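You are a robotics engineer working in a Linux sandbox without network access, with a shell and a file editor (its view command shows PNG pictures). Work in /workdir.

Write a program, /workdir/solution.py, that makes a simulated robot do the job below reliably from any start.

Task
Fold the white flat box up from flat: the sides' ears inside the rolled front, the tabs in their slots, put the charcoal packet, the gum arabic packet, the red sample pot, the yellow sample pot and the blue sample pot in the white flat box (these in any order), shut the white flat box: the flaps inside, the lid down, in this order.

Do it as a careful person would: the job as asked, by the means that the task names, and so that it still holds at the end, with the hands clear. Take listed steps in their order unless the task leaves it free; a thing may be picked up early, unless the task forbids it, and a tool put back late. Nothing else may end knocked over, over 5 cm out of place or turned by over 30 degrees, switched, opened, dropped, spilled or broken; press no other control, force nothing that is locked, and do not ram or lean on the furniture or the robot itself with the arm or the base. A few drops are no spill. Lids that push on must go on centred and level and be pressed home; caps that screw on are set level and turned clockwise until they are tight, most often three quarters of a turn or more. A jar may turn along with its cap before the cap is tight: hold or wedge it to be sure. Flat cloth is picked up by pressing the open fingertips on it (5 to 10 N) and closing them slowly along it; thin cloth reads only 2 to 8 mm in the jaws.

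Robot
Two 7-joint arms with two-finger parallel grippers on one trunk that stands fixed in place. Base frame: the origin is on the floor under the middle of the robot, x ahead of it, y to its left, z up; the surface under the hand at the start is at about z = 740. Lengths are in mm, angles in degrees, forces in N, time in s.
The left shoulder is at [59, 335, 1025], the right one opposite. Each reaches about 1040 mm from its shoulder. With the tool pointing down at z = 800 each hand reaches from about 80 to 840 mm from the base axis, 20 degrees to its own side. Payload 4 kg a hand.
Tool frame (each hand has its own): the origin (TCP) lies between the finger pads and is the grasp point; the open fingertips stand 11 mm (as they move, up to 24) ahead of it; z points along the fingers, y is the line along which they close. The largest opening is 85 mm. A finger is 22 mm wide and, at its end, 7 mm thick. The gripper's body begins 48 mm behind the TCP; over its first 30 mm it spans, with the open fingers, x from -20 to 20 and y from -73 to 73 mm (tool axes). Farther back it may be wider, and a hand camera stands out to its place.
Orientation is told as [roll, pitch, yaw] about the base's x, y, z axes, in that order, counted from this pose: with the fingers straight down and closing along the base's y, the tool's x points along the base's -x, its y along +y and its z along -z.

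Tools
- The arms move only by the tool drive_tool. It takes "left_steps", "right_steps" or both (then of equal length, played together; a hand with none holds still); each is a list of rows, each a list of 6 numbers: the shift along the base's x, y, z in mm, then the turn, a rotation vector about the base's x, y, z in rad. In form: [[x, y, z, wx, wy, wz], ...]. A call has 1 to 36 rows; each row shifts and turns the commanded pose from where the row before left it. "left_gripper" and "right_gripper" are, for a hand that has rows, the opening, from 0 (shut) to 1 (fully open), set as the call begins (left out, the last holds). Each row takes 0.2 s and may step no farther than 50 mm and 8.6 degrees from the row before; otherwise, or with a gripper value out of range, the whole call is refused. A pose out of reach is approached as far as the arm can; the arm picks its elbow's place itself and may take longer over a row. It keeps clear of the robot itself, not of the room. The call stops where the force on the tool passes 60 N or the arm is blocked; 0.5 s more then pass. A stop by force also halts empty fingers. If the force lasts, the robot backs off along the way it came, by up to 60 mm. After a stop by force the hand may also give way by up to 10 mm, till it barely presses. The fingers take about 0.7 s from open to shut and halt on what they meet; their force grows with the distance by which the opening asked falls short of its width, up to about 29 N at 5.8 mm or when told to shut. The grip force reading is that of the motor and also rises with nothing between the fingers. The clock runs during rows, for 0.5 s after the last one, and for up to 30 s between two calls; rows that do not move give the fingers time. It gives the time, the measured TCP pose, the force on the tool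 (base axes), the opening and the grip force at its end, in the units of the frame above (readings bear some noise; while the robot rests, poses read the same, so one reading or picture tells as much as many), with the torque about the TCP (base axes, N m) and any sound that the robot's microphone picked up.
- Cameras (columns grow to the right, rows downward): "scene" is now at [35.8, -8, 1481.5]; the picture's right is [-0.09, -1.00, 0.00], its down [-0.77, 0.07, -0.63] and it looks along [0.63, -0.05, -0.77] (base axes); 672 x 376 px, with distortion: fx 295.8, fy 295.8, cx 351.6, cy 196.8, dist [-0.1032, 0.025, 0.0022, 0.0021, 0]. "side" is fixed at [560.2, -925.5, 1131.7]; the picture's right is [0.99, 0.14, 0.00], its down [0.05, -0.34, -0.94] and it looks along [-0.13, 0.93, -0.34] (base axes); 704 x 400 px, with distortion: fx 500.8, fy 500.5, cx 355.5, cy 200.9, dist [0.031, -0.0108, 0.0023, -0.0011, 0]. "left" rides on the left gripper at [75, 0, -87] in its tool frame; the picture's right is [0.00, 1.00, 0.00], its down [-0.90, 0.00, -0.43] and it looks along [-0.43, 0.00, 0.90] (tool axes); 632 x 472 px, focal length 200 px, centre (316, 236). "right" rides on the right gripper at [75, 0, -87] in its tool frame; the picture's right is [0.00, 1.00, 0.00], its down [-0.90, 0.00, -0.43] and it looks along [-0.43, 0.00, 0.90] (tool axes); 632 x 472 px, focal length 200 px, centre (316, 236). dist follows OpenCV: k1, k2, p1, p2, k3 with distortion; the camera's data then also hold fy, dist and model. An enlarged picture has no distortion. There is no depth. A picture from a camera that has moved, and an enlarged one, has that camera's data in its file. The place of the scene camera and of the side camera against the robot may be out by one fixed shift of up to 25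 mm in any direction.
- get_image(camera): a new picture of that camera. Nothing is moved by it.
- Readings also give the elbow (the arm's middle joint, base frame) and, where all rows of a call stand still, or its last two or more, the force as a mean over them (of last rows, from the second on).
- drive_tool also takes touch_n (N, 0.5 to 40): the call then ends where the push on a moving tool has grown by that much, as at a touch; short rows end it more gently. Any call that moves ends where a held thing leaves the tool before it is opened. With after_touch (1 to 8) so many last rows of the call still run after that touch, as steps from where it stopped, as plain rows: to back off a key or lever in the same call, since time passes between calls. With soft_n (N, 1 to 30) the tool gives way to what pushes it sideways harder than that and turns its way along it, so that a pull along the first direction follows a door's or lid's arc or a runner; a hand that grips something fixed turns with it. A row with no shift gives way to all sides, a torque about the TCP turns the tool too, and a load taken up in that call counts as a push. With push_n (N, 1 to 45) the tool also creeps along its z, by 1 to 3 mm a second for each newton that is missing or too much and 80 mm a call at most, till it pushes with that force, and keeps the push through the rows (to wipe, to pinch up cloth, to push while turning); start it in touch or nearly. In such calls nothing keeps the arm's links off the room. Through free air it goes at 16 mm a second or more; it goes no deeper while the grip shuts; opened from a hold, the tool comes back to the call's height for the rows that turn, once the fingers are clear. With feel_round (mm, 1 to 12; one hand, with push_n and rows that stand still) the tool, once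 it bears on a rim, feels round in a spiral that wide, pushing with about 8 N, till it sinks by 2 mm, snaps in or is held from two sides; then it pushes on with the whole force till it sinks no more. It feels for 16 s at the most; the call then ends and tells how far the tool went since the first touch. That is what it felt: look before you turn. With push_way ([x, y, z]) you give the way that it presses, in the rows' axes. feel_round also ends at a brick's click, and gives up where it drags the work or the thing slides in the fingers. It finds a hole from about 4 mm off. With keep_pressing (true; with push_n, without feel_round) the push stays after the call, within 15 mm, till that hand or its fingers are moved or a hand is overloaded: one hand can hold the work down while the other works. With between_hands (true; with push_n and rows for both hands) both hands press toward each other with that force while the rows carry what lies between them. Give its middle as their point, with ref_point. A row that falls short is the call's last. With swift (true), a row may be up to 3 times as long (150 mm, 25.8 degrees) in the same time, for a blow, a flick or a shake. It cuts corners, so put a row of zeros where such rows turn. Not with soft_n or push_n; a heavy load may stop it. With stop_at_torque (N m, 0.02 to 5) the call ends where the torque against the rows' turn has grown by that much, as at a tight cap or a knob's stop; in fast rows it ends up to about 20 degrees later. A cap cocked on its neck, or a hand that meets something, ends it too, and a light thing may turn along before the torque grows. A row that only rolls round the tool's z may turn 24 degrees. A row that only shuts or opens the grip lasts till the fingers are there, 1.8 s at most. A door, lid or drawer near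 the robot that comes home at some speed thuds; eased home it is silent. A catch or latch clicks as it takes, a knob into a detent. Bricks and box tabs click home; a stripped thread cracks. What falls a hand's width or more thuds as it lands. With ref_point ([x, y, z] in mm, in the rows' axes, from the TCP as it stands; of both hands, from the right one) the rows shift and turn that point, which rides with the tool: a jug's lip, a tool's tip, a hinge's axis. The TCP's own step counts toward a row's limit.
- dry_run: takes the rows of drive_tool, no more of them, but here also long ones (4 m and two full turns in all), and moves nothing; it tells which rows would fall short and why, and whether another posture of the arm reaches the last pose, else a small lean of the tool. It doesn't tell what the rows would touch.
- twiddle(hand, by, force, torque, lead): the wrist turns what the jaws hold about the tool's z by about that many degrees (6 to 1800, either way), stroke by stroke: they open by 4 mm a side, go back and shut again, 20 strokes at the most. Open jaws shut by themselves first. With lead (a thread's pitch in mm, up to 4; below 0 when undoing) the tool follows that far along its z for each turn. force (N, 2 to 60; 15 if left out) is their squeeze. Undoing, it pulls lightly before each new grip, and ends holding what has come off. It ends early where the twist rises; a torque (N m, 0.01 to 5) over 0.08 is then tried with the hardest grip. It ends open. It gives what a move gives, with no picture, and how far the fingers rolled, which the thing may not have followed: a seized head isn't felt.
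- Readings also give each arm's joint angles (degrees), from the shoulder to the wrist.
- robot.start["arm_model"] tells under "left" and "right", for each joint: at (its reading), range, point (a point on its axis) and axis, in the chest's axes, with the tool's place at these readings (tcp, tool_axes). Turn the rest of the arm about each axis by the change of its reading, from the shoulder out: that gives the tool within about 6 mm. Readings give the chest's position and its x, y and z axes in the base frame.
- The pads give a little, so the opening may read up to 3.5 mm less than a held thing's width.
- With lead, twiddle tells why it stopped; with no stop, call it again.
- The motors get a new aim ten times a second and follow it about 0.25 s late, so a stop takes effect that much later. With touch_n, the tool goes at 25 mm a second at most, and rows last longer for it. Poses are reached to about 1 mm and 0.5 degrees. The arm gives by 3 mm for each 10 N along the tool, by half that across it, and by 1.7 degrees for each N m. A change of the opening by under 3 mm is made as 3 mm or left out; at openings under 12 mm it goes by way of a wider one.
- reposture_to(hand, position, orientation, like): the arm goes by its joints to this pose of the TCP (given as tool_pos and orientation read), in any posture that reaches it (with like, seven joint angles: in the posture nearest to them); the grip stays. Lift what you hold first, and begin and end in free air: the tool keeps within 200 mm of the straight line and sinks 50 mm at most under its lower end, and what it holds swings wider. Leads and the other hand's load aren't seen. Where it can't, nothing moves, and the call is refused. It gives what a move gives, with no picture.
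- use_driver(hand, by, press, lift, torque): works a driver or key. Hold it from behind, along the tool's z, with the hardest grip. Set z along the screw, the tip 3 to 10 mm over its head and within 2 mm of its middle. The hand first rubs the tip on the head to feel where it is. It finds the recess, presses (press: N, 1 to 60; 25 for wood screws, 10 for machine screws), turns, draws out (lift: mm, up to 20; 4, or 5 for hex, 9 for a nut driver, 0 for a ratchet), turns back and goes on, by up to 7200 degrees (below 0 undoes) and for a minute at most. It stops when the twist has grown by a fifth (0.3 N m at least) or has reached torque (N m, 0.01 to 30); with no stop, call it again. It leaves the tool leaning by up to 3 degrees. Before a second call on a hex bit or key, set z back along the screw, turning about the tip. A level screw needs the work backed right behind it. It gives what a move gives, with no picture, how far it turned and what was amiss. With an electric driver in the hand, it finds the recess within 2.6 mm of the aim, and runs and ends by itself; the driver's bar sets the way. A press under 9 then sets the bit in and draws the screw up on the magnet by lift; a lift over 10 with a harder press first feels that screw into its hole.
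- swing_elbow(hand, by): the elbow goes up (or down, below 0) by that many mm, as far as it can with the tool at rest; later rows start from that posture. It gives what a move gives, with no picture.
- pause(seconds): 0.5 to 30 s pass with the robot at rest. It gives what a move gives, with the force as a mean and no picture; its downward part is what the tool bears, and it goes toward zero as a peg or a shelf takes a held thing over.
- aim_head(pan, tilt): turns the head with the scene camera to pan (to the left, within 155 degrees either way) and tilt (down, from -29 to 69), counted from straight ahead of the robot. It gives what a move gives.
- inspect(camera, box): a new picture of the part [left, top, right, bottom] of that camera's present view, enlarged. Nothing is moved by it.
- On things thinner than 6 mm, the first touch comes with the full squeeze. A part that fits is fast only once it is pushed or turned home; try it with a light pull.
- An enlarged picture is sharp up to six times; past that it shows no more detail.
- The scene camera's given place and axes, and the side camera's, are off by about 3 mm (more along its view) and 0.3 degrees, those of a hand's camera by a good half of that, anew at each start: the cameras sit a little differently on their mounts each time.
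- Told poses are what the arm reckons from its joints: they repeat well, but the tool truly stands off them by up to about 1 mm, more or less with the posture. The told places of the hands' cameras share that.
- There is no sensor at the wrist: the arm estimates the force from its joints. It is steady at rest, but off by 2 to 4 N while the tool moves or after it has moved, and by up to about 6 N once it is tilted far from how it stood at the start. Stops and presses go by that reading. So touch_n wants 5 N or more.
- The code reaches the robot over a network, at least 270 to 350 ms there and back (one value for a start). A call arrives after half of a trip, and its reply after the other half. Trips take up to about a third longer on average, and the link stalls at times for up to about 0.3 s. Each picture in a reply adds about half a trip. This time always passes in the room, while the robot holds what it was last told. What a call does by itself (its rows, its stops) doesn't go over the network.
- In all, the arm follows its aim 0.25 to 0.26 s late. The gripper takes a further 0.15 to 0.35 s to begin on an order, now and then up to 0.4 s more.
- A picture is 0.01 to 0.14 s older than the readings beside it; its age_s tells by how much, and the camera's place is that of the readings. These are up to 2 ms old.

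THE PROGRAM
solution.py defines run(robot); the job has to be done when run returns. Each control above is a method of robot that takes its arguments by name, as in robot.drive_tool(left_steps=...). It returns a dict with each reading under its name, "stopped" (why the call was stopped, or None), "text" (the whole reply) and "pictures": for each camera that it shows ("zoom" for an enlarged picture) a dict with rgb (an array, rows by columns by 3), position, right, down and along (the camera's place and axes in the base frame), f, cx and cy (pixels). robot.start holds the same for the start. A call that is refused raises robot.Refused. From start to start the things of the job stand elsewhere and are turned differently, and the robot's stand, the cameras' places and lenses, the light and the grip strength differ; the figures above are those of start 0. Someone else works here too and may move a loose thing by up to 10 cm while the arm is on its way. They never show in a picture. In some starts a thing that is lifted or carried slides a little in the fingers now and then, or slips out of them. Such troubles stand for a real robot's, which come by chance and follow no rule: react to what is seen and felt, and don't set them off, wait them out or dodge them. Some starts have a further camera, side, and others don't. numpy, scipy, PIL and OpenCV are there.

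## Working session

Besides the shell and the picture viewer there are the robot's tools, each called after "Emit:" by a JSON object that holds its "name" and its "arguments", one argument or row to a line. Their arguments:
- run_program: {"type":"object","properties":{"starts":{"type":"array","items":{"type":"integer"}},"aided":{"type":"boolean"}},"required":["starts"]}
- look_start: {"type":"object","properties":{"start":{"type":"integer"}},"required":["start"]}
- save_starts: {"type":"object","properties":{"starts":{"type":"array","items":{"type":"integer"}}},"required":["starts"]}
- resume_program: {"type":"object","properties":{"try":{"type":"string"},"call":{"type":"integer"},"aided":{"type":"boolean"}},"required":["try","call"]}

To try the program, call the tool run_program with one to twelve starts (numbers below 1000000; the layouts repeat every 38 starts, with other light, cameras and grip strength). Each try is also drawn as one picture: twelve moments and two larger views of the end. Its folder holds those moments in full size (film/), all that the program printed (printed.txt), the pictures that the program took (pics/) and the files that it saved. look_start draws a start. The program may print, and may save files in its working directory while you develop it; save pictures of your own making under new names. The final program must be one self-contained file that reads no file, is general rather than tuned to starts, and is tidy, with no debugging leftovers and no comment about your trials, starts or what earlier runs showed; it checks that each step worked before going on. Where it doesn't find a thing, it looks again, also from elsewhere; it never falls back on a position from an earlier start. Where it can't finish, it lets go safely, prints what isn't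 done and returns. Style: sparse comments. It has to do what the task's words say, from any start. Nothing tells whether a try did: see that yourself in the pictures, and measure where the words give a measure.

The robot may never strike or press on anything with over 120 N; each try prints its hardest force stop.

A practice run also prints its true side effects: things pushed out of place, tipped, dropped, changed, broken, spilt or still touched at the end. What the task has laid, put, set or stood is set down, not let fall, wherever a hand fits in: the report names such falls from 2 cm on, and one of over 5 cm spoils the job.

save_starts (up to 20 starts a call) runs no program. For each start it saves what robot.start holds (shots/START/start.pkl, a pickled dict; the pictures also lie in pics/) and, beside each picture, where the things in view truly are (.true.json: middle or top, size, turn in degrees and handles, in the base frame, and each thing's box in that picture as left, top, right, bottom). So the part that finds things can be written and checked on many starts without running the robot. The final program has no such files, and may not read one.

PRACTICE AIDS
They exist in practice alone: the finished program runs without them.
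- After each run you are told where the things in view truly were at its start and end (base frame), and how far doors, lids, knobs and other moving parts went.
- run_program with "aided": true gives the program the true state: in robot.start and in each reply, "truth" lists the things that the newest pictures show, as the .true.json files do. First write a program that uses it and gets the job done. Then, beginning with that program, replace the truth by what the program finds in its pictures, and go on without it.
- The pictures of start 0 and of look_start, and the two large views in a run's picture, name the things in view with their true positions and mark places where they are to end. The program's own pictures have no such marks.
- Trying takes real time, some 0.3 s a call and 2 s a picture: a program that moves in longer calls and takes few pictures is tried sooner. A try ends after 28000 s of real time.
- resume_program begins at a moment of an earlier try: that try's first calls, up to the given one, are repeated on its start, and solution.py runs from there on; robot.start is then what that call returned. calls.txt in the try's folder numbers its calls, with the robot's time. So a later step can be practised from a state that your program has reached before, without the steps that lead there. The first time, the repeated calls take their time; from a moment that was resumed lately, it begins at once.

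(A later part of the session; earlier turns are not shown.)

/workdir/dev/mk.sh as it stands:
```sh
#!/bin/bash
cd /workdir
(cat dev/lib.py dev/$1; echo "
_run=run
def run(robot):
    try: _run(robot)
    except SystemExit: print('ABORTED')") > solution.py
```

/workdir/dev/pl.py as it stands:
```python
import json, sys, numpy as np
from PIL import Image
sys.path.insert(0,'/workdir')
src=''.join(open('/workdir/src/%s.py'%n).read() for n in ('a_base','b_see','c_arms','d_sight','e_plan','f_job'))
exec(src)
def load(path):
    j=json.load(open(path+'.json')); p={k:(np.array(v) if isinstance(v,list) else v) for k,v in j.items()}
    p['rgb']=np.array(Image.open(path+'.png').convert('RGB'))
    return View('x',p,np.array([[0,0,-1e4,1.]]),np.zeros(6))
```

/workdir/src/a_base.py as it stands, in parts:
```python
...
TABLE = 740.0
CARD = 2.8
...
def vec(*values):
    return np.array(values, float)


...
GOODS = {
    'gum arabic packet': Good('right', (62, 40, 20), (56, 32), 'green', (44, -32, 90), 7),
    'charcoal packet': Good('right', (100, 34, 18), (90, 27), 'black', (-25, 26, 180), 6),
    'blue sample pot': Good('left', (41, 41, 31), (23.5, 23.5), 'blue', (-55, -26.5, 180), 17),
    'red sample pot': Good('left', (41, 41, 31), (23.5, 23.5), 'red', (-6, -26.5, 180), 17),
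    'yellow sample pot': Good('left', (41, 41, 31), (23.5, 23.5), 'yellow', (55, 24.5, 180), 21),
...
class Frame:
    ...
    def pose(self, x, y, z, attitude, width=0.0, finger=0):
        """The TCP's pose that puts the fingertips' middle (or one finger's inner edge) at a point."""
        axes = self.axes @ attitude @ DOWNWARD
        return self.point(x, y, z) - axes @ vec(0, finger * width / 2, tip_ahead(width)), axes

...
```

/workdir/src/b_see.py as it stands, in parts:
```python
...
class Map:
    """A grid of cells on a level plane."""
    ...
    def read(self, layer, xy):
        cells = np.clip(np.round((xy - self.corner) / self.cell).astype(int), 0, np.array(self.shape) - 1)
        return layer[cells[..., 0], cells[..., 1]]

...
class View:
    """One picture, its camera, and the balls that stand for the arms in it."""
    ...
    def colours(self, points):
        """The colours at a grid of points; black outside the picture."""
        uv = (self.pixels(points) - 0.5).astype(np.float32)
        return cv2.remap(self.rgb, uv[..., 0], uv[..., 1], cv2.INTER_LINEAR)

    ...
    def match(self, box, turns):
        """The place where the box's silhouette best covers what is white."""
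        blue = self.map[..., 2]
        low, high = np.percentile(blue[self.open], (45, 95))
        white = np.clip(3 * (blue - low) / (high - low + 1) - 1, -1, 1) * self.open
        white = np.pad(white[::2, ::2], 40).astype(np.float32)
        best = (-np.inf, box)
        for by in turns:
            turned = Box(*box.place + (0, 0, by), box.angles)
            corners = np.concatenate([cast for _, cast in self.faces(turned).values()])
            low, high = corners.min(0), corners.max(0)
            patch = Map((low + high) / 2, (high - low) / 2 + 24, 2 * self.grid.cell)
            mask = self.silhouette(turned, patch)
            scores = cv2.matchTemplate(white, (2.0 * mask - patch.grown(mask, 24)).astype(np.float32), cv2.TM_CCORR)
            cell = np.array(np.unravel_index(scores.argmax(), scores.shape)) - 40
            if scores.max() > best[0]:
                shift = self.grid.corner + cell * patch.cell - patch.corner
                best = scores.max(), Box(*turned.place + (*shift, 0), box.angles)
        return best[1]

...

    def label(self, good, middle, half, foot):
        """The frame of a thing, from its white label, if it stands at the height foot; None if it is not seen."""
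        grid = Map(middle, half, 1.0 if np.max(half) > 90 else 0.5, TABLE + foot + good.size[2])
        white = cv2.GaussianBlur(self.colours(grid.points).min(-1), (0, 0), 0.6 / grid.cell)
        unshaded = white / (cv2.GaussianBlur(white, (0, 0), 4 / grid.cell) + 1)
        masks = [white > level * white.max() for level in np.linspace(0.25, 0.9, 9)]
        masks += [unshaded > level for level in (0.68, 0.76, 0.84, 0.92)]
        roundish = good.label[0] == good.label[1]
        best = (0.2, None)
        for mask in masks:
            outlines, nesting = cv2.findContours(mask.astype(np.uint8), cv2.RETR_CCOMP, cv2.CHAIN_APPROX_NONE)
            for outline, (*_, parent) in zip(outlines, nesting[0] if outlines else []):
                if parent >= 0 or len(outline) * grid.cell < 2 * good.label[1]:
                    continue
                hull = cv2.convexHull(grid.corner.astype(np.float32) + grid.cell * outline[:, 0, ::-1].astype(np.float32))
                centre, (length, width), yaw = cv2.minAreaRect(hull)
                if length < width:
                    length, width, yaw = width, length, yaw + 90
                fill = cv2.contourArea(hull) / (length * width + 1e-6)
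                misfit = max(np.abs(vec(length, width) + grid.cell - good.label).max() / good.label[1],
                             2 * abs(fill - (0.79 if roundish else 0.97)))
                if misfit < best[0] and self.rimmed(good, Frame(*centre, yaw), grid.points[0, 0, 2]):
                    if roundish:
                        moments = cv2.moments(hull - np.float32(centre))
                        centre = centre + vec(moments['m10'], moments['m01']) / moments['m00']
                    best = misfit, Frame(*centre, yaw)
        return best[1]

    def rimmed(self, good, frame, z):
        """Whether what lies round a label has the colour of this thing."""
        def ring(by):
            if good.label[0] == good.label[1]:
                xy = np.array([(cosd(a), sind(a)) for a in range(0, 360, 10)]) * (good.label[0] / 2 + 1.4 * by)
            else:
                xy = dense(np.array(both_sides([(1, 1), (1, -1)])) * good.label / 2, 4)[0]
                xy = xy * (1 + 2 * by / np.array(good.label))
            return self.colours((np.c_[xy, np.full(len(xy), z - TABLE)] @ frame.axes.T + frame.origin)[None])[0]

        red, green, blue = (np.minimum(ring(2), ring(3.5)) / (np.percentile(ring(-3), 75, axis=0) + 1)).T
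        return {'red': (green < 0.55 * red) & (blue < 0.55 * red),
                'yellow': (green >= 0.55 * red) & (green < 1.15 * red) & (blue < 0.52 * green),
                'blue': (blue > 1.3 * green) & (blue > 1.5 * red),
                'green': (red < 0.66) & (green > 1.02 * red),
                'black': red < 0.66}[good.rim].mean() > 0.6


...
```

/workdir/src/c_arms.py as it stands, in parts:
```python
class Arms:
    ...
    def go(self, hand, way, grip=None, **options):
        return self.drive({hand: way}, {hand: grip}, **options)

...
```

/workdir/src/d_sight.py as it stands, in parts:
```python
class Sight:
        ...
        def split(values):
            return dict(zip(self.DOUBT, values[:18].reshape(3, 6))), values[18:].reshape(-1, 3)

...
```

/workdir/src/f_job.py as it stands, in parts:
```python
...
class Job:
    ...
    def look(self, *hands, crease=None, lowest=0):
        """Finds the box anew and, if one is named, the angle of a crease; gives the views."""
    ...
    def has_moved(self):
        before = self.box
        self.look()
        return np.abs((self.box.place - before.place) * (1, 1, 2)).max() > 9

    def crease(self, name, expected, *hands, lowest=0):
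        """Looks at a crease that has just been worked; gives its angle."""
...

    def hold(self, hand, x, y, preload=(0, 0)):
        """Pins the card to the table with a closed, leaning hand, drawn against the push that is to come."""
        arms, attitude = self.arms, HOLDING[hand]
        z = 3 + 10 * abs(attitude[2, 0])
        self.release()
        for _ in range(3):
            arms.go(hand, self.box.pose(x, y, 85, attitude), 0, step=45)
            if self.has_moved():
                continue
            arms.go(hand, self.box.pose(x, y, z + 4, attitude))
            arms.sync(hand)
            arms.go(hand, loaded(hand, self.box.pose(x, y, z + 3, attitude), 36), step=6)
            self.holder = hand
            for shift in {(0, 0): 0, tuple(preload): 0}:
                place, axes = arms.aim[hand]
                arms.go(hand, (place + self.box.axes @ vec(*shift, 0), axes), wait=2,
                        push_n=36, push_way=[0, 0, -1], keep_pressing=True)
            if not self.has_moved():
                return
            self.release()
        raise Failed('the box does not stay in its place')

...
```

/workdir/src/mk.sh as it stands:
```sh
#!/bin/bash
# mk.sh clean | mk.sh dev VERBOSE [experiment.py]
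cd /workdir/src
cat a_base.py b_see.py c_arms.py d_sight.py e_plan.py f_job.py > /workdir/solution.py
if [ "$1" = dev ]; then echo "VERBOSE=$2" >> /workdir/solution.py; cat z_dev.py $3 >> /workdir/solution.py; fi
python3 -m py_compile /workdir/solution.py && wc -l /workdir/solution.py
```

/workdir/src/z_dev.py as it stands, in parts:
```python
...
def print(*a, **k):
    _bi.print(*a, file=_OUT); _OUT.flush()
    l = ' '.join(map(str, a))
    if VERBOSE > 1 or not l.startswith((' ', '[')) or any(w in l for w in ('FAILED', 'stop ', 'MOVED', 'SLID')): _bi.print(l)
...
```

View /workdir/t.png

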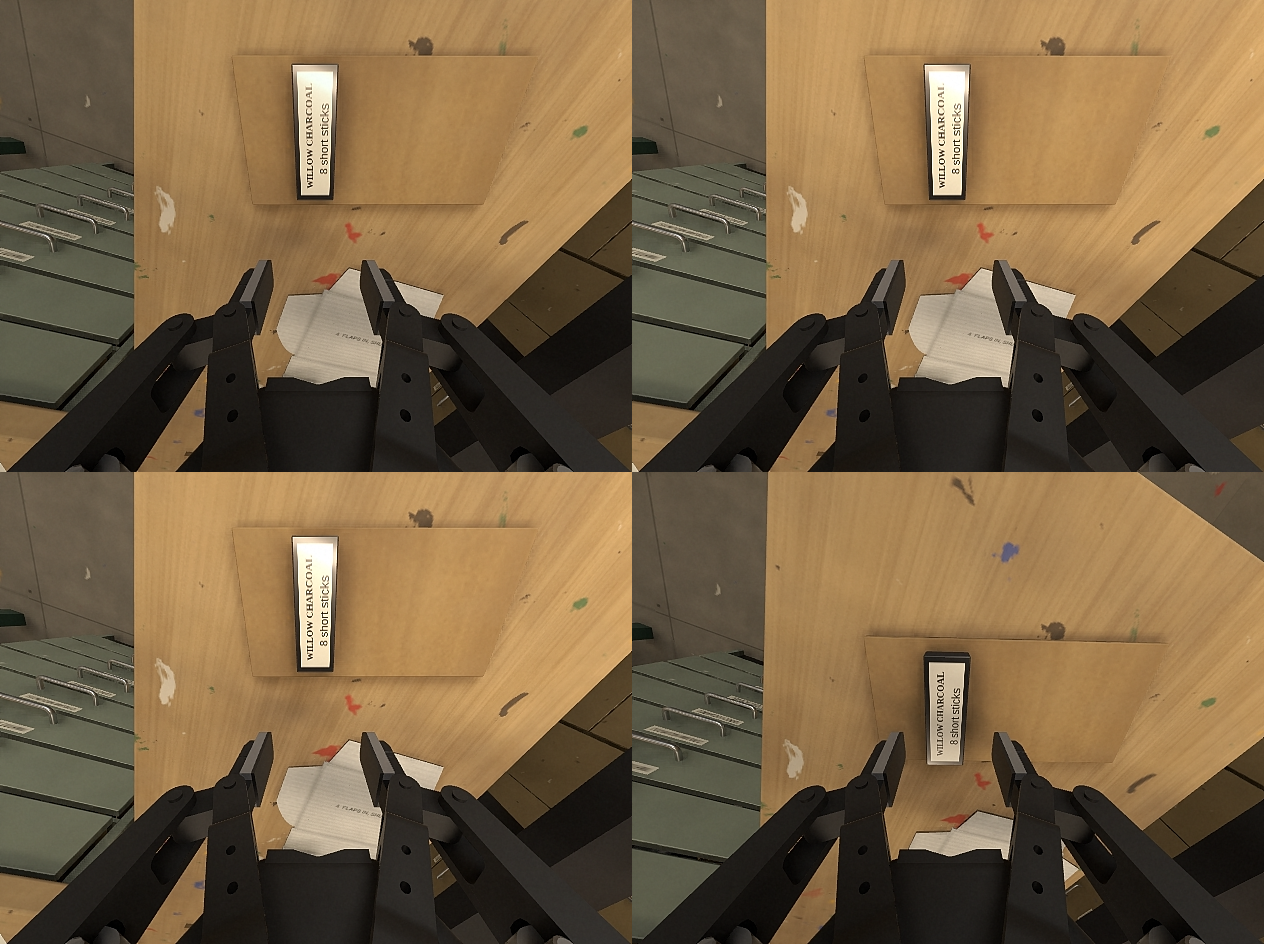

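```bash
cd /workdir; cat > /tmp/t1.py <<'EOF'
exec(open('dev/pl.py').read())
v=load('runs/060_start45/pics/225_right')
good=GOODS['charcoal packet']
grid = Map(vec(726,-381,740), 80, 0.5, TABLE + CARD + good.size[2])
rgb=v.colours(grid.points)
white = cv2.GaussianBlur(rgb.min(-1), (0, 0), 0.6 / grid.cell)
unshaded = white / (cv2.GaussianBlur(white, (0, 0), 4 / grid.cell) + 1)
masks = [white > level * white.max() for level in (0.74,0.82,0.9)]
masks += [unshaded > level for level in (0.84, 0.92,0.96,1.0)]
ims=[rgb.astype(np.uint8)]+[np.dstack([m*255]*3).astype(np.uint8) for m in masks]
Image.fromarray(np.vstack([np.hstack(ims[:4]),np.hstack(ims[4:])])).save('t.png')
EOF
python3 /tmp/t1.py
```

```text
(no output)
```

View /workdir/t.png

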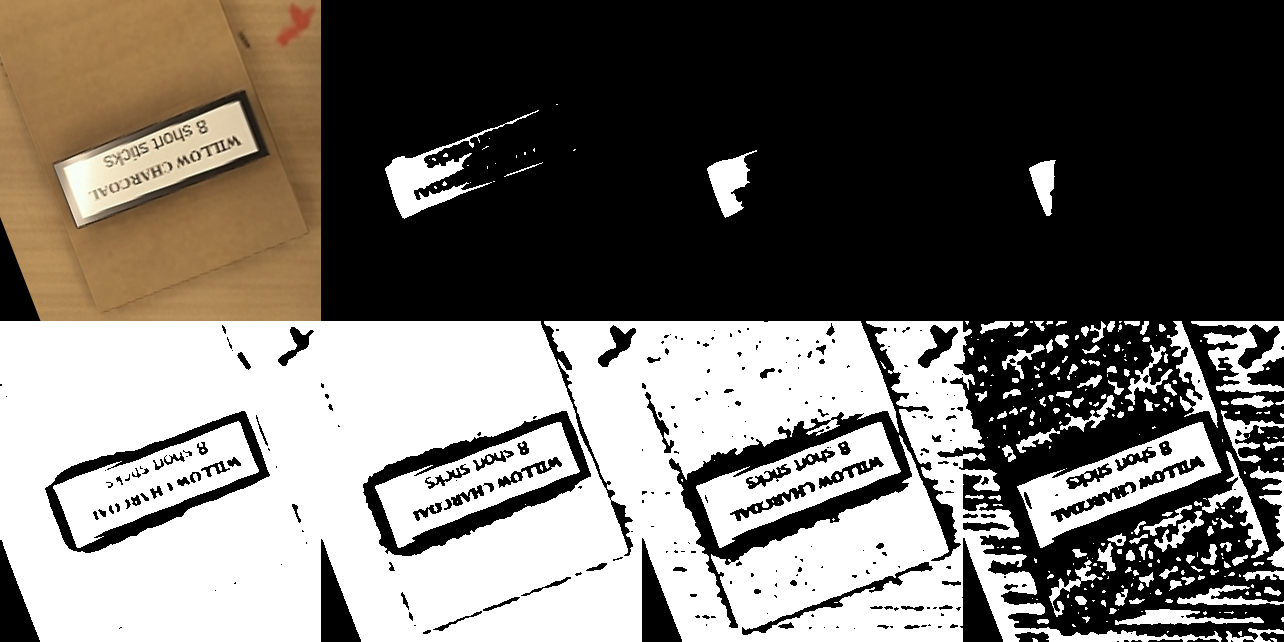

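```bash
cd /workdir; nproc; cat > /tmp/t2.py <<'EOF'
import glob,sys
exec(open('dev/pl.py').read())
old=View.label
import inspect
s=src[src.index('    def label(self'):src.index('    def rimmed(self')].replace('best = (0.2, None)','best = (0.4, None)').replace('return best[1]','return best')
exec('class V2(View):\n'+s)
cv2.setNumThreads(1)
def work(f):
    v=load(f[:-4]); v.__class__=V2; out=[]
    if v.eye[2]>TABLE+260: return out
    for name,good in GOODS.items():
        if good.hand not in f: continue
        m,fr=v.label(good,v.eye+v.axes[:,2]*(1,1,0)*90,90,CARD)
        if fr: out.append((f,name,round(float(m),2),fr.place.round(1)))
    return out
from multiprocessing import Pool
fs=[]
for d in sorted(glob.glob('runs/05[89]_*')+glob.glob('runs/060_*')):
    fs+=[f for f in sorted(glob.glob(d+'/pics/*_left.png')+glob.glob(d+'/pics/*_right.png')) if int(f.split('/')[-1][:3])>190]
print(len(fs))
with Pool(4) as p: R=sum(p.map(work,fs),[])
import collections
print(collections.Counter(int(r[2]*20)/20 for r in R))
for r in R:
    if r[2]>0.17: print(r)
EOF
time python3 /tmp/t2.py
```

```text
2
435
Counter({0.0: 345, 0.05: 47, 0.1: 18, 0.2: 12, 0.25: 8, 0.3: 6, 0.15: 5, 0.35: 1})
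('runs/058_start38/pics/338_left.png', 'blue sample pot', 0.32, array([488.5, -24.2,  56.3]))
('runs/058_start39/pics/343_left.png', 'blue sample pot', 0.29, array([463.4,  58.1,  63.4]))
('runs/058_start40/pics/340_left.png', 'blue sample pot', 0.2, array([467. , -10.3,  51.8]))
('runs/058_start41/pics/280_right.png', 'charcoal packet', 0.23, array([ 621.1, -307.5,   91.2]))
('runs/058_start41/pics/335_left.png', 'blue sample pot', 0.23, array([479.2,  83.7,  48.7]))
('runs/058_start42/pics/283_right.png', 'charcoal packet', 0.19, array([ 619.6, -371.2,  127.3]))
('runs/058_start42/pics/285_right.png', 'charcoal packet', 0.26, array([ 615.8, -365.4,  127. ]))
('runs/058_start42/pics/341_left.png', 'blue sample pot', 0.23, array([495.4,  32.6,  43.7]))
('runs/058_start43/pics/346_left.png', 'blue sample pot', 0.37, array([483. ,  -6.4,  52.4]))
('runs/058_start57/pics/354_left.png', 'blue sample pot', 0.29, array([517.1,  53.4,  38. ]))
('runs/059_start44/pics/307_left.png', 'yellow sample pot', 0.34, array([617.9, 302.3,  90. ]))
('runs/059_start48/pics/338_left.png', 'blue sample pot', 0.3, array([422.6, -10.1,  50.7]))
('runs/059_start49/pics/341_left.png', 'blue sample pot', 0.24, array([482.4,  96. ,  48.2]))
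('runs/059_start50/pics/337_left.png', 'blue sample pot', 0.25, array([460.8, -29.5,  52. ]))
('runs/059_start52/pics/348_left.png', 'blue sample pot', 0.31, array([515.3,  32.9,  51.3]))
('runs/059_start53/pics/370_left.png', 'blue sample pot', 0.21, array([476.3,  -6.5,  51.3]))
('runs/059_start55/pics/296_right.png', 'charcoal packet', 0.24, array([ 613.8, -247.1,   89.3]))
('runs/059_start55/pics/375_left.png', 'blue sample pot', 0.19, array([474.8, 125.9,  60.6]))
('runs/059_start56/pics/274_right.png', 'charcoal packet', 0.22, array([ 664.8, -291.3,  105.9]))
('runs/059_start56/pics/277_right.png', 'charcoal packet', 0.22, array([ 664.8, -291.4,  105.9]))
('runs/059_start56/pics/281_right.png', 'charcoal packet', 0.22, array([ 664.8, -291.3,  105.9]))
('runs/059_start56/pics/284_right.png', 'charcoal packet', 0.22, array([ 664.8, -291.3,  105.9]))
('runs/059_start56/pics/300_left.png', 'yellow sample pot', 0.18, array([605.5, 493. ,  90. ]))
('runs/059_start56/pics/317_left.png', 'yellow sample pot', 0.34, array([599.1, 492.2,  43.3]))
('runs/059_start56/pics/341_left.png', 'blue sample pot', 0.31, array([479.7, 121.6,  46.4]))
('runs/060_start45/pics/192_right.png', 'gum arabic packet', 0.26, array([ 627.6, -420. ,  110.9]))
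('runs/060_start45/pics/225_right.png', 'charcoal packet', 0.29, array([ 724.8, -383.4,  112.8]))
('runs/060_start45/pics/228_right.png', 'charcoal packet', 0.26, array([ 724.7, -383.5,  112.6]))
('runs/060_start45/pics/231_right.png', 'charcoal packet', 0.26, array([ 724.7, -383.5,  112.6]))
('runs/060_start45/pics/233_right.png', 'charcoal packet', 0.21, array([ 723.8, -376.3,  111. ]))
real	0m20.894s
user	0m35.397s
sys	0m4.765s
```

```bash
cd /workdir; python3 - <<'EOF'
import re
p='src/b_see.py'; s=open(p).read()
s=s.replace("best = (0.2, None)","best = (0.36, None)")
open(p,'w').write(s)
p='src/f_job.py'; s=open(p).read()
old="""        self.look()
        box = self.box
        arms.go('left', [box.pose(0, 75, z, funnel) for z in (80, 58)], 0)
"""
new="""        arms.go('left', self.box.pose(0, 75, 85, funnel), 0)
        self.look()
        box = self.box
        arms.go('left', [box.pose(0, 75, z, funnel) for z in (80, 58)])
"""
assert old in s
s=s.replace(old,new)
old="""            for shift in {(0, 0): 0, tuple(preload): 0}:
                place, axes = arms.aim[hand]
                arms.go(hand, (place + self.box.axes @ vec(*shift, 0), axes), wait=2,
                        push_n=36, push_way=[0, 0, -1], keep_pressing=True)
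"""
new="""            arms.go(hand, arms.aim[hand], **pressing)
            if preload:
                place, axes = arms.aim[hand]
                arms.go(hand, (place + self.box.axes @ vec(*preload, 0), axes), **pressing)
"""
assert old in s
s=s.replace(old,new)
s=s.replace("def hold(self, hand, x, y, preload=(0, 0)):","def hold(self, hand, x, y, preload=None):")
s=s.replace("""        z = 3 + 10 * abs(attitude[2, 0])
""","""        z = 3 + 10 * abs(attitude[2, 0])
        pressing = dict(push_n=36, push_way=[0, 0, -1], keep_pressing=True, wait=2)
""")
open(p,'w').write(s)
EOF
cp -r src /tmp/src_bak3; src/mk.sh dev 1
```

```text
1480 /workdir/solution.py
```

Emit:
{"name": "run_program", "arguments": {
  "starts": [46,58,59,60,61,62,63,65,66,67,68,69],
  "aided": true
}}

```text
start 46: the program ran to its end; ended at 661 s after 330 calls; force stops 0; side effects: none; picture: runs/061_start46/film.png
truly, at the start (base frame, mm): white flat box middle [644.0, 93.0, 741.0], turned -171.0 degrees; charcoal packet middle [670.0, -319.0, 757.0], turned -97.0 degrees; white flat box inside top [645.0, 92.0, 743.0], turned -171.0 degrees; gum arabic packet middle [566.0, -306.0, 758.0], turned -97.0 degrees; sample pot middle [763.0, 410.0, 763.0], turned -86.0 degrees; sample pot middle [684.0, 404.0, 763.0], turned -86.0 degrees; sample pot middle [604.0, 399.0, 763.0], turned -86.0 degrees; jar board middle [684.0, 404.0, 744.0], turned -86.0 degrees; white flat box inner wall middle [621.0, 251.0, 741.0], turned to -0.0 degrees (shut 90.0, open 0.0); white flat box wall top middle [625.0, 223.0, 741.0], turned to -0.0 degrees (shut 90.0, open 0.0); white flat box right back ear middle [546.0, -24.0, 741.0], turned to 0.0 degrees (shut 90.0, open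 0.0); white flat box right front ear middle [516.0, 178.0, 741.0], turned to -0.0 degrees (shut 90.0, open 0.0); white flat box front wall middle [629.0, 194.0, 741.0], turned to -0.0 degrees (shut 90.0, open 0.0); white flat box right side middle [531.0, 76.0, 741.0], turned to 0.0 degrees (shut 90.0, open 0.0); white flat box right lid wing middle [572.0, -122.0, 741.0], turned to 0.0 degrees (shut 90.0, open 0.0); white flat box left front ear middle [742.0, 212.0, 741.0], turned to -0.0 degrees (shut 90.0, open 0.0)
truly, at the end (base frame, mm): white flat box middle [563.0, 92.0, 741.0], turned -166.0 degrees; charcoal packet middle [532.0, 107.0, 752.0], turned 14.0 degrees; white flat box inside top [564.0, 90.0, 743.0], turned -166.0 degrees; gum arabic packet middle [612.0, 70.0, 753.0], turned -76.0 degrees; sample pot middle [563.0, 66.0, 758.0], turned -79.0 degrees; sample pot middle [611.0, 130.0, 758.0], turned -79.0 degrees; sample pot middle [515.0, 53.0, 758.0], turned -79.0 degrees; white flat box wall top middle [546.0, 163.0, 793.0], turned to 83.8 degrees (shut 90.0, open 0.0); white flat box front wall middle [545.0, 166.0, 767.0], turned to 89.5 degrees (shut 90.0, open 0.0); white flat box inner wall middle [546.0, 159.0, 768.0], turned to 95.4 degrees (shut 90.0, open 0.0); white flat box lid flap middle [547.0, 155.0, 765.0], turned to 90.5 degrees (shut 90.0, open 0.0); white flat box left front ear middle [604.0, 177.0, 767.0], turned to 89.6 degrees (shut 90.0, open 0.0); white flat box right front ear middle [487.0, 148.0, 767.0], turned to 89.6 degrees (shut 90.0, open 0.0); jar board middle [684.0, 404.0, 744.0], turned -86.0 degrees; white flat box back wall middle [582.0, 17.0, 767.0], turned to 90.5 degrees (shut 90.0, open 0.0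); white flat box lid middle [564.0, 87.0, 789.0], turned to 92.2 degrees (shut 90.0, open 0.0)
truly, parts that move: white flat box inner wall turns from 90 (shut) to 0 (open) degrees: -0 at the start, -1.3 to 110 on the way, 95.4 at the end; white flat box wall top turns from 90 (shut) to 0 (open) degrees: -0 at the start, -0.1 to 120.3 on the way, 83.8 at the end; white flat box right back ear turns from 90 (shut) to 0 (open) degrees: 0 at the start, -39.1 to 159.9 on the way, 86.1 at the end; white flat box right front ear turns from 90 (shut) to 0 (open) degrees: -0 at the start, -39.1 to 158.4 on the way, 89.6 at the end; white flat box front wall turns from 90 (shut) to 0 (open) degrees: -0 at the start, -0 to 91.5 on the way, 89.5 at the end; white flat box right side turns from 90 (shut) to 0 (open) degrees: 0 at the start, 0 to 150.2 on the way, 88.9 at the end; white flat box right lid wing turns from 90 (shut) to 0 (open) degrees: 0 at the start, 0 to 101.8 on the way, 87.9 at the end; white flat box left front ear turns from 90 (shut) to 0 (open) degrees: -0 at the start, -51.2 to 160.7 on the way, 89.6 at the end
The box is folded, packed and shut.

start 58: the program ran to its end; ended at 650 s after 318 calls; force stops 0; side effects: none; picture: runs/061_start58/film.png
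truly, at the start (base frame, mm): white flat box middle [600.0, 70.0, 741.0], turned -153.0 degrees; charcoal packet middle [582.0, -302.0, 757.0], turned -81.0 degrees; white flat box inside top [601.0, 69.0, 743.0], turned -153.0 degrees; gum arabic packet middle [479.0, -320.0, 758.0], turned -81.0 degrees; sample pot middle [636.0, 384.0, 763.0], turned -95.0 degrees; sample pot middle [557.0, 391.0, 763.0], turned -95.0 degrees; sample pot middle [477.0, 398.0, 763.0], turned -95.0 degrees; jar board middle [557.0, 391.0, 744.0], turned -95.0 degrees; white flat box right back ear middle [545.0, -73.0, 741.0], turned to 0.0 degrees (shut 90.0, open 0.0); white flat box right side middle [498.0, 18.0, 741.0], turned to 0.0 degrees (shut 90.0, open 0.0); white flat box inner wall middle [528.0, 212.0, 741.0], turned to -0.0 degrees (shut 90.0, open 0.0); white flat box right lid wing middle [600.0, -158.0, 741.0], turned to 0.0 degrees (shut 90.0, open 0.0); white flat box wall top middle [541.0, 187.0, 741.0], turned to -0.0 degrees (shut 90.0, open 0.0); white flat box right front ear middle [452.0, 109.0, 741.0], turned to -0.0 degrees (shut 90.0, open 0.0); white flat box back wall middle [647.0, -21.0, 741.0], turned to -0.0 degrees (shut 90.0, open 0.0); white flat box front wall middle [554.0, 161.0, 741.0], turned to -0.0 degrees (shut 90.0, open 0.0)
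truly, at the end (base frame, mm): white flat box middle [476.0, 152.0, 741.0], turned -166.0 degrees; charcoal packet middle [446.0, 170.0, 752.0], turned 14.0 degrees; white flat box inside top [476.0, 150.0, 743.0], turned -166.0 degrees; gum arabic packet middle [525.0, 133.0, 753.0], turned -76.0 degrees; sample pot middle [477.0, 125.0, 758.0], turned -86.0 degrees; sample pot middle [525.0, 189.0, 758.0], turned -88.0 degrees; sample pot middle [431.0, 114.0, 758.0], turned -90.0 degrees; white flat box wall top middle [459.0, 224.0, 793.0], turned to 88.3 degrees (shut 90.0, open 0.0); white flat box front wall middle [458.0, 227.0, 767.0], turned to 89.4 degrees (shut 90.0, open 0.0); white flat box inner wall middle [460.0, 220.0, 768.0], turned to 90.9 degrees (shut 90.0, open 0.0); jar board middle [557.0, 391.0, 744.0], turned -95.0 degrees; white flat box lid flap middle [461.0, 216.0, 765.0], turned to 90.6 degrees (shut 90.0, open 0.0); white flat box left front ear middle [517.0, 238.0, 767.0], turned to 89.6 degrees (shut 90.0, open 0.0); white flat box right front ear middle [400.0, 209.0, 767.0], turned to 89.6 degrees (shut 90.0, open 0.0); white flat box back wall middle [494.0, 78.0, 767.0], turned to 90.5 degrees (shut 90.0, open 0.0); white flat box lid middle [477.0, 148.0, 789.0], turned to 92.2 degrees (shut 90.0, open 0.0)
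truly, parts that move: white flat box right back ear turns from 90 (shut) to 0 (open) degrees: 0 at the start, -53.8 to 163.9 on the way, 90.4 at the end; white flat box right side turns from 90 (shut) to 0 (open) degrees: 0 at the start, 0 to 154.5 on the way, 89.5 at the end; white flat box inner wall turns from 90 (shut) to 0 (open) degrees: -0 at the start, -1.3 to 123.8 on the way, 90.9 at the end; white flat box right lid wing turns from 90 (shut) to 0 (open) degrees: 0 at the start, 0 to 101.6 on the way, 87.9 at the end; white flat box wall top turns from 90 (shut) to 0 (open) degrees: -0 at the start, -0 to 94.3 on the way, 88.3 at the end; white flat box right front ear turns from 90 (shut) to 0 (open) degrees: -0 at the start, -53.9 to 159.2 on the way, 89.6 at the end; white flat box back wall turns from 90 (shut) to 0 (open) degrees: -0 at the start, -0.6 to 90.5 on the way, 90.5 at the end; white flat box front wall turns from 90 (shut) to 0 (open) degrees: -0 at the start, -0 to 90.6 on the way, 89.4 at the end
The box is folded, packed and shut.

start 59: the program ran to its end; ended at 636 s after 322 calls; force stops 0; side effects: none; picture: runs/061_start59/film.png
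truly, at the start (base frame, mm): white flat box middle [522.0, 98.0, 741.0], turned -179.0 degrees; charcoal packet middle [519.0, -320.0, 757.0], turned -46.0 degrees; white flat box inside top [522.0, 96.0, 743.0], turned -179.0 degrees; gum arabic packet middle [443.0, -392.0, 758.0], turned -46.0 degrees; sample pot middle [621.0, 390.0, 763.0], turned -93.0 degrees; sample pot middle [541.0, 393.0, 763.0], turned -93.0 degrees; sample pot middle [461.0, 397.0, 763.0], turned -93.0 degrees; white flat box lid flap middle [526.0, -193.0, 741.0], turned to 0.0 degrees (shut 90.0, open 0.0); white flat box lid middle [524.0, -101.0, 741.0], turned to 0.0 degrees (shut 90.0, open 0.0); jar board middle [541.0, 393.0, 744.0], turned -93.0 degrees; white flat box right lid wing middle [421.0, -106.0, 741.0], turned to 0.0 degrees (shut 90.0, open 0.0); white flat box left lid wing middle [628.0, -103.0, 741.0], turned to 0.0 degrees (shut 90.0, open 0.0); white flat box back wall middle [523.0, -4.0, 741.0], turned to -0.0 degrees (shut 90.0, open 0.0); white flat box inner wall middle [519.0, 258.0, 741.0], turned to -0.0 degrees (shut 90.0, open 0.0); white flat box wall top middle [520.0, 229.0, 741.0], turned to -0.0 degrees (shut 90.0, open 0.0); goods board middle [479.0, -358.0, 744.0], turned -46.0 degrees
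truly, at the end (base frame, mm): white flat box middle [518.0, 105.0, 741.0], turned -176.0 degrees; charcoal packet middle [491.0, 130.0, 752.0], turned 4.0 degrees; white flat box inside top [518.0, 103.0, 743.0], turned -176.0 degrees; gum arabic packet middle [566.0, 78.0, 753.0], turned -86.0 degrees; sample pot middle [514.0, 80.0, 758.0], turned -95.0 degrees; sample pot middle [572.0, 134.0, 758.0], turned -96.0 degrees; sample pot middle [465.0, 77.0, 758.0], turned -98.0 degrees; jar board middle [541.0, 393.0, 744.0], turned -93.0 degrees; white flat box wall top middle [513.0, 179.0, 793.0], turned to 82.3 degrees (shut 90.0, open 0.0); white flat box front wall middle [513.0, 182.0, 767.0], turned to 89.5 degrees (shut 90.0, open 0.0); white flat box inner wall middle [514.0, 175.0, 768.0], turned to 96.8 degrees (shut 90.0, open 0.0); white flat box lid flap middle [514.0, 170.0, 765.0], turned to 91.3 degrees (shut 90.0, open 0.0); white flat box left front ear middle [573.0, 182.0, 767.0], turned to 89.6 degrees (shut 90.0, open 0.0); white flat box right front ear middle [454.0, 174.0, 767.0], turned to 89.6 degrees (shut 90.0, open 0.0); white flat box back wall middle [523.0, 29.0, 767.0], turned to 90.5 degrees (shut 90.0, open 0.0); white flat box lid middle [519.0, 101.0, 789.0], turned to 92.2 degrees (shut 90.0, open 0.0)
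truly, parts that move: white flat box lid flap turns from 90 (shut) to 0 (open) degrees: 0 at the start, 0 to 171.9 on the way, 91.3 at the end; white flat box lid turns from 90 (shut) to 0 (open) degrees: 0 at the start, -2.6 to 92.2 on the way, 92.2 at the end; white flat box right lid wing turns from 90 (shut) to 0 (open) degrees: 0 at the start, 0 to 101.2 on the way, 87.9 at the end; white flat box left lid wing turns from 90 (shut) to 0 (open) degrees: 0 at the start, 0 to 172 on the way, 91.4 at the end; white flat box back wall turns from 90 (shut) to 0 (open) degrees: -0 at the start, -0.6 to 90.5 on the way, 90.5 at the end; white flat box inner wall turns from 90 (shut) to 0 (open) degrees: -0 at the start, -1.3 to 109.2 on the way, 96.8 at the end; white flat box wall top turns from 90 (shut) to 0 (open) degrees: -0 at the start, -0 to 118.6 on the way, 82.3 at the end; white flat box front wall turns from 90 (shut) to 0 (open) degrees: -0 at the start, -0 to 90.3 on the way, 89.5 at the end
The box is folded, packed and shut.

start 60: the program ran to its end; ended at 642 s after 317 calls; force stops 0; side effects: none; picture: runs/061_start60/film.png
truly, at the start (base frame, mm): white flat box middle [533.0, 33.0, 741.0], turned 150.0 degrees; charcoal packet middle [561.0, -457.0, 757.0], turned -143.0 degrees; white flat box inside top [532.0, 31.0, 743.0], turned 150.0 degrees; gum arabic packet middle [498.0, -373.0, 758.0], turned -143.0 degrees; sample pot middle [609.0, 355.0, 763.0], turned -82.0 degrees; sample pot middle [529.0, 344.0, 763.0], turned -82.0 degrees; sample pot middle [450.0, 333.0, 763.0], turned -82.0 degrees; white flat box right front ear middle [486.0, 179.0, 741.0], turned to -0.0 degrees (shut 90.0, open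 0.0); jar board middle [529.0, 344.0, 744.0], turned -82.0 degrees; white flat box wall top middle [599.0, 146.0, 741.0], turned to -0.0 degrees (shut 90.0, open 0.0); white flat box inner wall middle [613.0, 171.0, 741.0], turned to -0.0 degrees (shut 90.0, open 0.0); white flat box front wall middle [584.0, 121.0, 741.0], turned to -0.0 degrees (shut 90.0, open 0.0); white flat box right side middle [434.0, 91.0, 741.0], turned to 0.0 degrees (shut 90.0, open 0.0); white flat box lid middle [433.0, -139.0, 741.0], turned to 0.0 degrees (shut 90.0, open 0.0); white flat box lid flap middle [386.0, -219.0, 741.0], turned to 0.0 degrees (shut 90.0, open 0.0); white flat box left lid wing middle [521.0, -194.0, 741.0], turned to 0.0 degrees (shut 90.0, open 0.0)
truly, at the end (base frame, mm): white flat box middle [522.0, 52.0, 741.0], turned 178.0 degrees; charcoal packet middle [500.0, 76.0, 752.0], turned 178.0 degrees; white flat box inside top [522.0, 50.0, 743.0], turned 178.0 degrees; gum arabic packet middle [564.0, 18.0, 753.0], turned 87.0 degrees; sample pot middle [515.0, 26.0, 758.0], turned -86.0 degrees; sample pot middle [577.0, 75.0, 758.0], turned -85.0 degrees; sample pot middle [465.0, 28.0, 758.0], turned -84.0 degrees; jar board middle [529.0, 344.0, 744.0], turned -82.0 degrees; white flat box wall top middle [525.0, 125.0, 793.0], turned to 81.4 degrees (shut 90.0, open 0.0); white flat box front wall middle [525.0, 129.0, 767.0], turned to 89.5 degrees (shut 90.0, open 0.0); white flat box inner wall middle [525.0, 122.0, 768.0], turned to 97.7 degrees (shut 90.0, open 0.0); white flat box lid flap middle [525.0, 117.0, 765.0], turned to 91.3 degrees (shut 90.0, open 0.0); white flat box left front ear middle [585.0, 123.0, 767.0], turned to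 89.6 degrees (shut 90.0, open 0.0); white flat box right front ear middle [465.0, 127.0, 767.0], turned to 89.6 degrees (shut 90.0, open 0.0); white flat box back wall middle [520.0, -24.0, 767.0], turned to 90.5 degrees (shut 90.0, open 0.0); white flat box right back ear middle [459.0, -19.0, 767.0], turned to 90.0 degrees (shut 90.0, open 0.0)
truly, parts that move: white flat box right front ear turns from 90 (shut) to 0 (open) degrees: -0 at the start, -68.7 to 158.2 on the way, 89.6 at the end; white flat box wall top turns from 90 (shut) to 0 (open) degrees: -0 at the start, -0 to 122.7 on the way, 81.4 at the end; white flat box inner wall turns from 90 (shut) to 0 (open) degrees: -0 at the start, -1.6 to 108.6 on the way, 97.7 at the end; white flat box front wall turns from 90 (shut) to 0 (open) degrees: -0 at the start, -0 to 91.4 on the way, 89.5 at the end; white flat box right side turns from 90 (shut) to 0 (open) degrees: 0 at the start, 0 to 158.2 on the way, 89 at the end; white flat box lid turns from 90 (shut) to 0 (open) degrees: 0 at the start, -2.7 to 92.2 on the way, 92.2 at the end; white flat box lid flap turns from 90 (shut) to 0 (open) degrees: 0 at the start, 0 to 172 on the way, 91.3 at the end; white flat box left lid wing turns from 90 (shut) to 0 (open) degrees: 0 at the start, 0 to 172 on the way, 92 at the end
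The box is folded, packed and shut.

start 61: the program ran to its end; ended at 615 s after 317 calls; force stops 0; side effects: none; picture: runs/061_start61/film.png
truly, at the start (base frame, mm): white flat box middle [610.0, 30.0, 741.0], turned -159.0 degrees; charcoal packet middle [626.0, -380.0, 757.0], turned -51.0 degrees; white flat box inside top [610.0, 28.0, 743.0], turned -159.0 degrees; gum arabic packet middle [544.0, -445.0, 758.0], turned -51.0 degrees; sample pot middle [616.0, 331.0, 763.0], turned -144.0 degrees; sample pot middle [568.0, 395.0, 763.0], turned -144.0 degrees; sample pot middle [521.0, 459.0, 763.0], turned -144.0 degrees; white flat box inner wall middle [552.0, 179.0, 741.0], turned to -0.0 degrees (shut 90.0, open 0.0); white flat box wall top middle [562.0, 152.0, 741.0], turned to -0.0 degrees (shut 90.0, open 0.0); white flat box front wall middle [573.0, 125.0, 741.0], turned to -0.0 degrees (shut 90.0, open 0.0); white flat box right front ear middle [466.0, 84.0, 741.0], turned to -0.0 degrees (shut 90.0, open 0.0); white flat box right back ear middle [539.0, -106.0, 741.0], turned to 0.0 degrees (shut 90.0, open 0.0); white flat box right lid wing middle [585.0, -196.0, 741.0], turned to 0.0 degrees (shut 90.0, open 0.0); jar board middle [568.0, 395.0, 744.0], turned -144.0 degrees; white flat box left front ear middle [680.0, 167.0, 741.0], turned to -0.0 degrees (shut 90.0, open 0.0); white flat box right side middle [503.0, -11.0, 741.0], turned to 0.0 degrees (shut 90.0, open 0.0)
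truly, at the end (base frame, mm): white flat box middle [553.0, 47.0, 741.0], turned -177.0 degrees; charcoal packet middle [525.0, 70.0, 752.0], turned 3.0 degrees; white flat box inside top [553.0, 45.0, 743.0], turned -177.0 degrees; gum arabic packet middle [597.0, 17.0, 753.0], turned -87.0 degrees; sample pot middle [547.0, 20.0, 758.0], turned -141.0 degrees; sample pot middle [605.0, 75.0, 758.0], turned -147.0 degrees; sample pot middle [498.0, 18.0, 758.0], turned -156.0 degrees; white flat box wall top middle [549.0, 120.0, 792.0], turned to 93.6 degrees (shut 90.0, open 0.0); jar board middle [568.0, 395.0, 744.0], turned -144.0 degrees; white flat box front wall middle [549.0, 123.0, 767.0], turned to 89.5 degrees (shut 90.0, open 0.0); white flat box inner wall middle [549.0, 116.0, 767.0], turned to 85.6 degrees (shut 90.0, open 0.0); white flat box lid flap middle [549.0, 112.0, 765.0], turned to 90.7 degrees (shut 90.0, open 0.0); white flat box left front ear middle [609.0, 123.0, 767.0], turned to 89.6 degrees (shut 90.0, open 0.0); white flat box right front ear middle [489.0, 117.0, 767.0], turned to 89.6 degrees (shut 90.0, open 0.0); white flat box back wall middle [556.0, -30.0, 767.0], turned to 90.5 degrees (shut 90.0, open 0.0); white flat box lid middle [553.0, 42.0, 789.0], turned to 92.2 degrees (shut 90.0, open 0.0)
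truly, parts that move: white flat box inner wall turns from 90 (shut) to 0 (open) degrees: -0 at the start, -1.3 to 109.1 on the way, 85.6 at the end; white flat box wall top turns from 90 (shut) to 0 (open) degrees: -0 at the start, -0 to 116.7 on the way, 93.6 at the end; white flat box front wall turns from 90 (shut) to 0 (open) degrees: -0 at the start, -0 to 90.6 on the way, 89.5 at the end; white flat box right front ear turns from 90 (shut) to 0 (open) degrees: -0 at the start, -36.8 to 158.7 on the way, 89.6 at the end; white flat box right back ear turns from 90 (shut) to 0 (open) degrees: 0 at the start, -36.8 to 159.4 on the way, 86.1 at the end; white flat box right lid wing turns from 90 (shut) to 0 (open) degrees: 0 at the start, 0 to 100.2 on the way, 87.9 at the end; white flat box left front ear turns from 90 (shut) to 0 (open) degrees: -0 at the start, -49.6 to 158.2 on the way, 89.6 at the end; white flat box right side turns from 90 (shut) to 0 (open) degrees: 0 at the start, 0 to 150 on the way, 89.6 at the end
The box is folded, packed and shut.

start 62: the program ran to its end; ended at 638 s after 329 calls; force stops 0; side effects: none; picture: runs/061_start62/film.png
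truly, at the start (base frame, mm): white flat box middle [591.0, 29.0, 741.0], turned -174.0 degrees; charcoal packet middle [629.0, -349.0, 757.0], turned -82.0 degrees; white flat box inside top [592.0, 28.0, 743.0], turned -174.0 degrees; gum arabic packet middle [525.0, -363.0, 758.0], turned -82.0 degrees; sample pot middle [693.0, 343.0, 763.0], turned -92.0 degrees; sample pot middle [613.0, 346.0, 763.0], turned -92.0 degrees; sample pot middle [533.0, 349.0, 763.0], turned -92.0 degrees; white flat box inner wall middle [574.0, 188.0, 741.0], turned to -0.0 degrees (shut 90.0, open 0.0); white flat box wall top middle [577.0, 160.0, 741.0], turned to -0.0 degrees (shut 90.0, open 0.0); jar board middle [613.0, 346.0, 744.0], turned -92.0 degrees; white flat box front wall middle [580.0, 131.0, 741.0], turned to -0.0 degrees (shut 90.0, open 0.0); white flat box right lid wing middle [510.0, -183.0, 741.0], turned to 0.0 degrees (shut 90.0, open 0.0); white flat box right back ear middle [488.0, -84.0, 741.0], turned to 0.0 degrees (shut 90.0, open 0.0); white flat box right front ear middle [467.0, 119.0, 741.0], turned to -0.0 degrees (shut 90.0, open 0.0); white flat box lid middle [613.0, -169.0, 741.0], turned to 0.0 degrees (shut 90.0, open 0.0); white flat box back wall middle [602.0, -72.0, 741.0], turned to -0.0 degrees (shut 90.0, open 0.0)
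truly, at the end (base frame, mm): white flat box middle [567.0, 63.0, 741.0], turned -178.0 degrees; charcoal packet middle [541.0, 86.0, 752.0], turned 2.0 degrees; white flat box inside top [567.0, 61.0, 743.0], turned -178.0 degrees; gum arabic packet middle [612.0, 33.0, 753.0], turned -87.0 degrees; sample pot middle [563.0, 36.0, 758.0], turned -80.0 degrees; sample pot middle [621.0, 89.0, 758.0], turned -91.0 degrees; sample pot middle [514.0, 33.0, 758.0], turned -92.0 degrees; jar board middle [613.0, 346.0, 744.0], turned -92.0 degrees; white flat box wall top middle [564.0, 136.0, 793.0], turned to 83.0 degrees (shut 90.0, open 0.0); white flat box front wall middle [564.0, 139.0, 767.0], turned to 89.5 degrees (shut 90.0, open 0.0); white flat box inner wall middle [565.0, 132.0, 768.0], turned to 96.1 degrees (shut 90.0, open 0.0); white flat box lid flap middle [565.0, 129.0, 765.0], turned to 88.8 degrees (shut 90.0, open 0.0); white flat box left front ear middle [624.0, 138.0, 767.0], turned to 89.6 degrees (shut 90.0, open 0.0); white flat box right front ear middle [505.0, 134.0, 767.0], turned to 89.6 degrees (shut 90.0, open 0.0); white flat box back wall middle [571.0, -14.0, 767.0], turned to 90.5 degrees (shut 90.0, open 0.0); white flat box lid middle [568.0, 58.0, 789.0], turned to 92.2 degrees (shut 90.0, open 0.0)
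truly, parts that move: white flat box inner wall turns from 90 (shut) to 0 (open) degrees: -0 at the start, -1.3 to 109.1 on the way, 96.1 at the end; white flat box wall top turns from 90 (shut) to 0 (open) degrees: -0 at the start, -0 to 122 on the way, 83 at the end; white flat box front wall turns from 90 (shut) to 0 (open) degrees: -0 at the start, -0 to 91.2 on the way, 89.5 at the end; white flat box right lid wing turns from 90 (shut) to 0 (open) degrees: 0 at the start, 0 to 100.5 on the way, 87.9 at the end; white flat box right back ear turns from 90 (shut) to 0 (open) degrees: 0 at the start, -45.1 to 159.5 on the way, 86.6 at the end; white flat box right front ear turns from 90 (shut) to 0 (open) degrees: -0 at the start, -45.1 to 158.1 on the way, 89.6 at the end; white flat box lid turns from 90 (shut) to 0 (open) degrees: 0 at the start, -2.7 to 92.2 on the way, 92.2 at the end; white flat box back wall turns from 90 (shut) to 0 (open) degrees: -0 at the start, -0.5 to 90.5 on the way, 90.5 at the end
   footing None MOVED
The box is folded, packed and shut.

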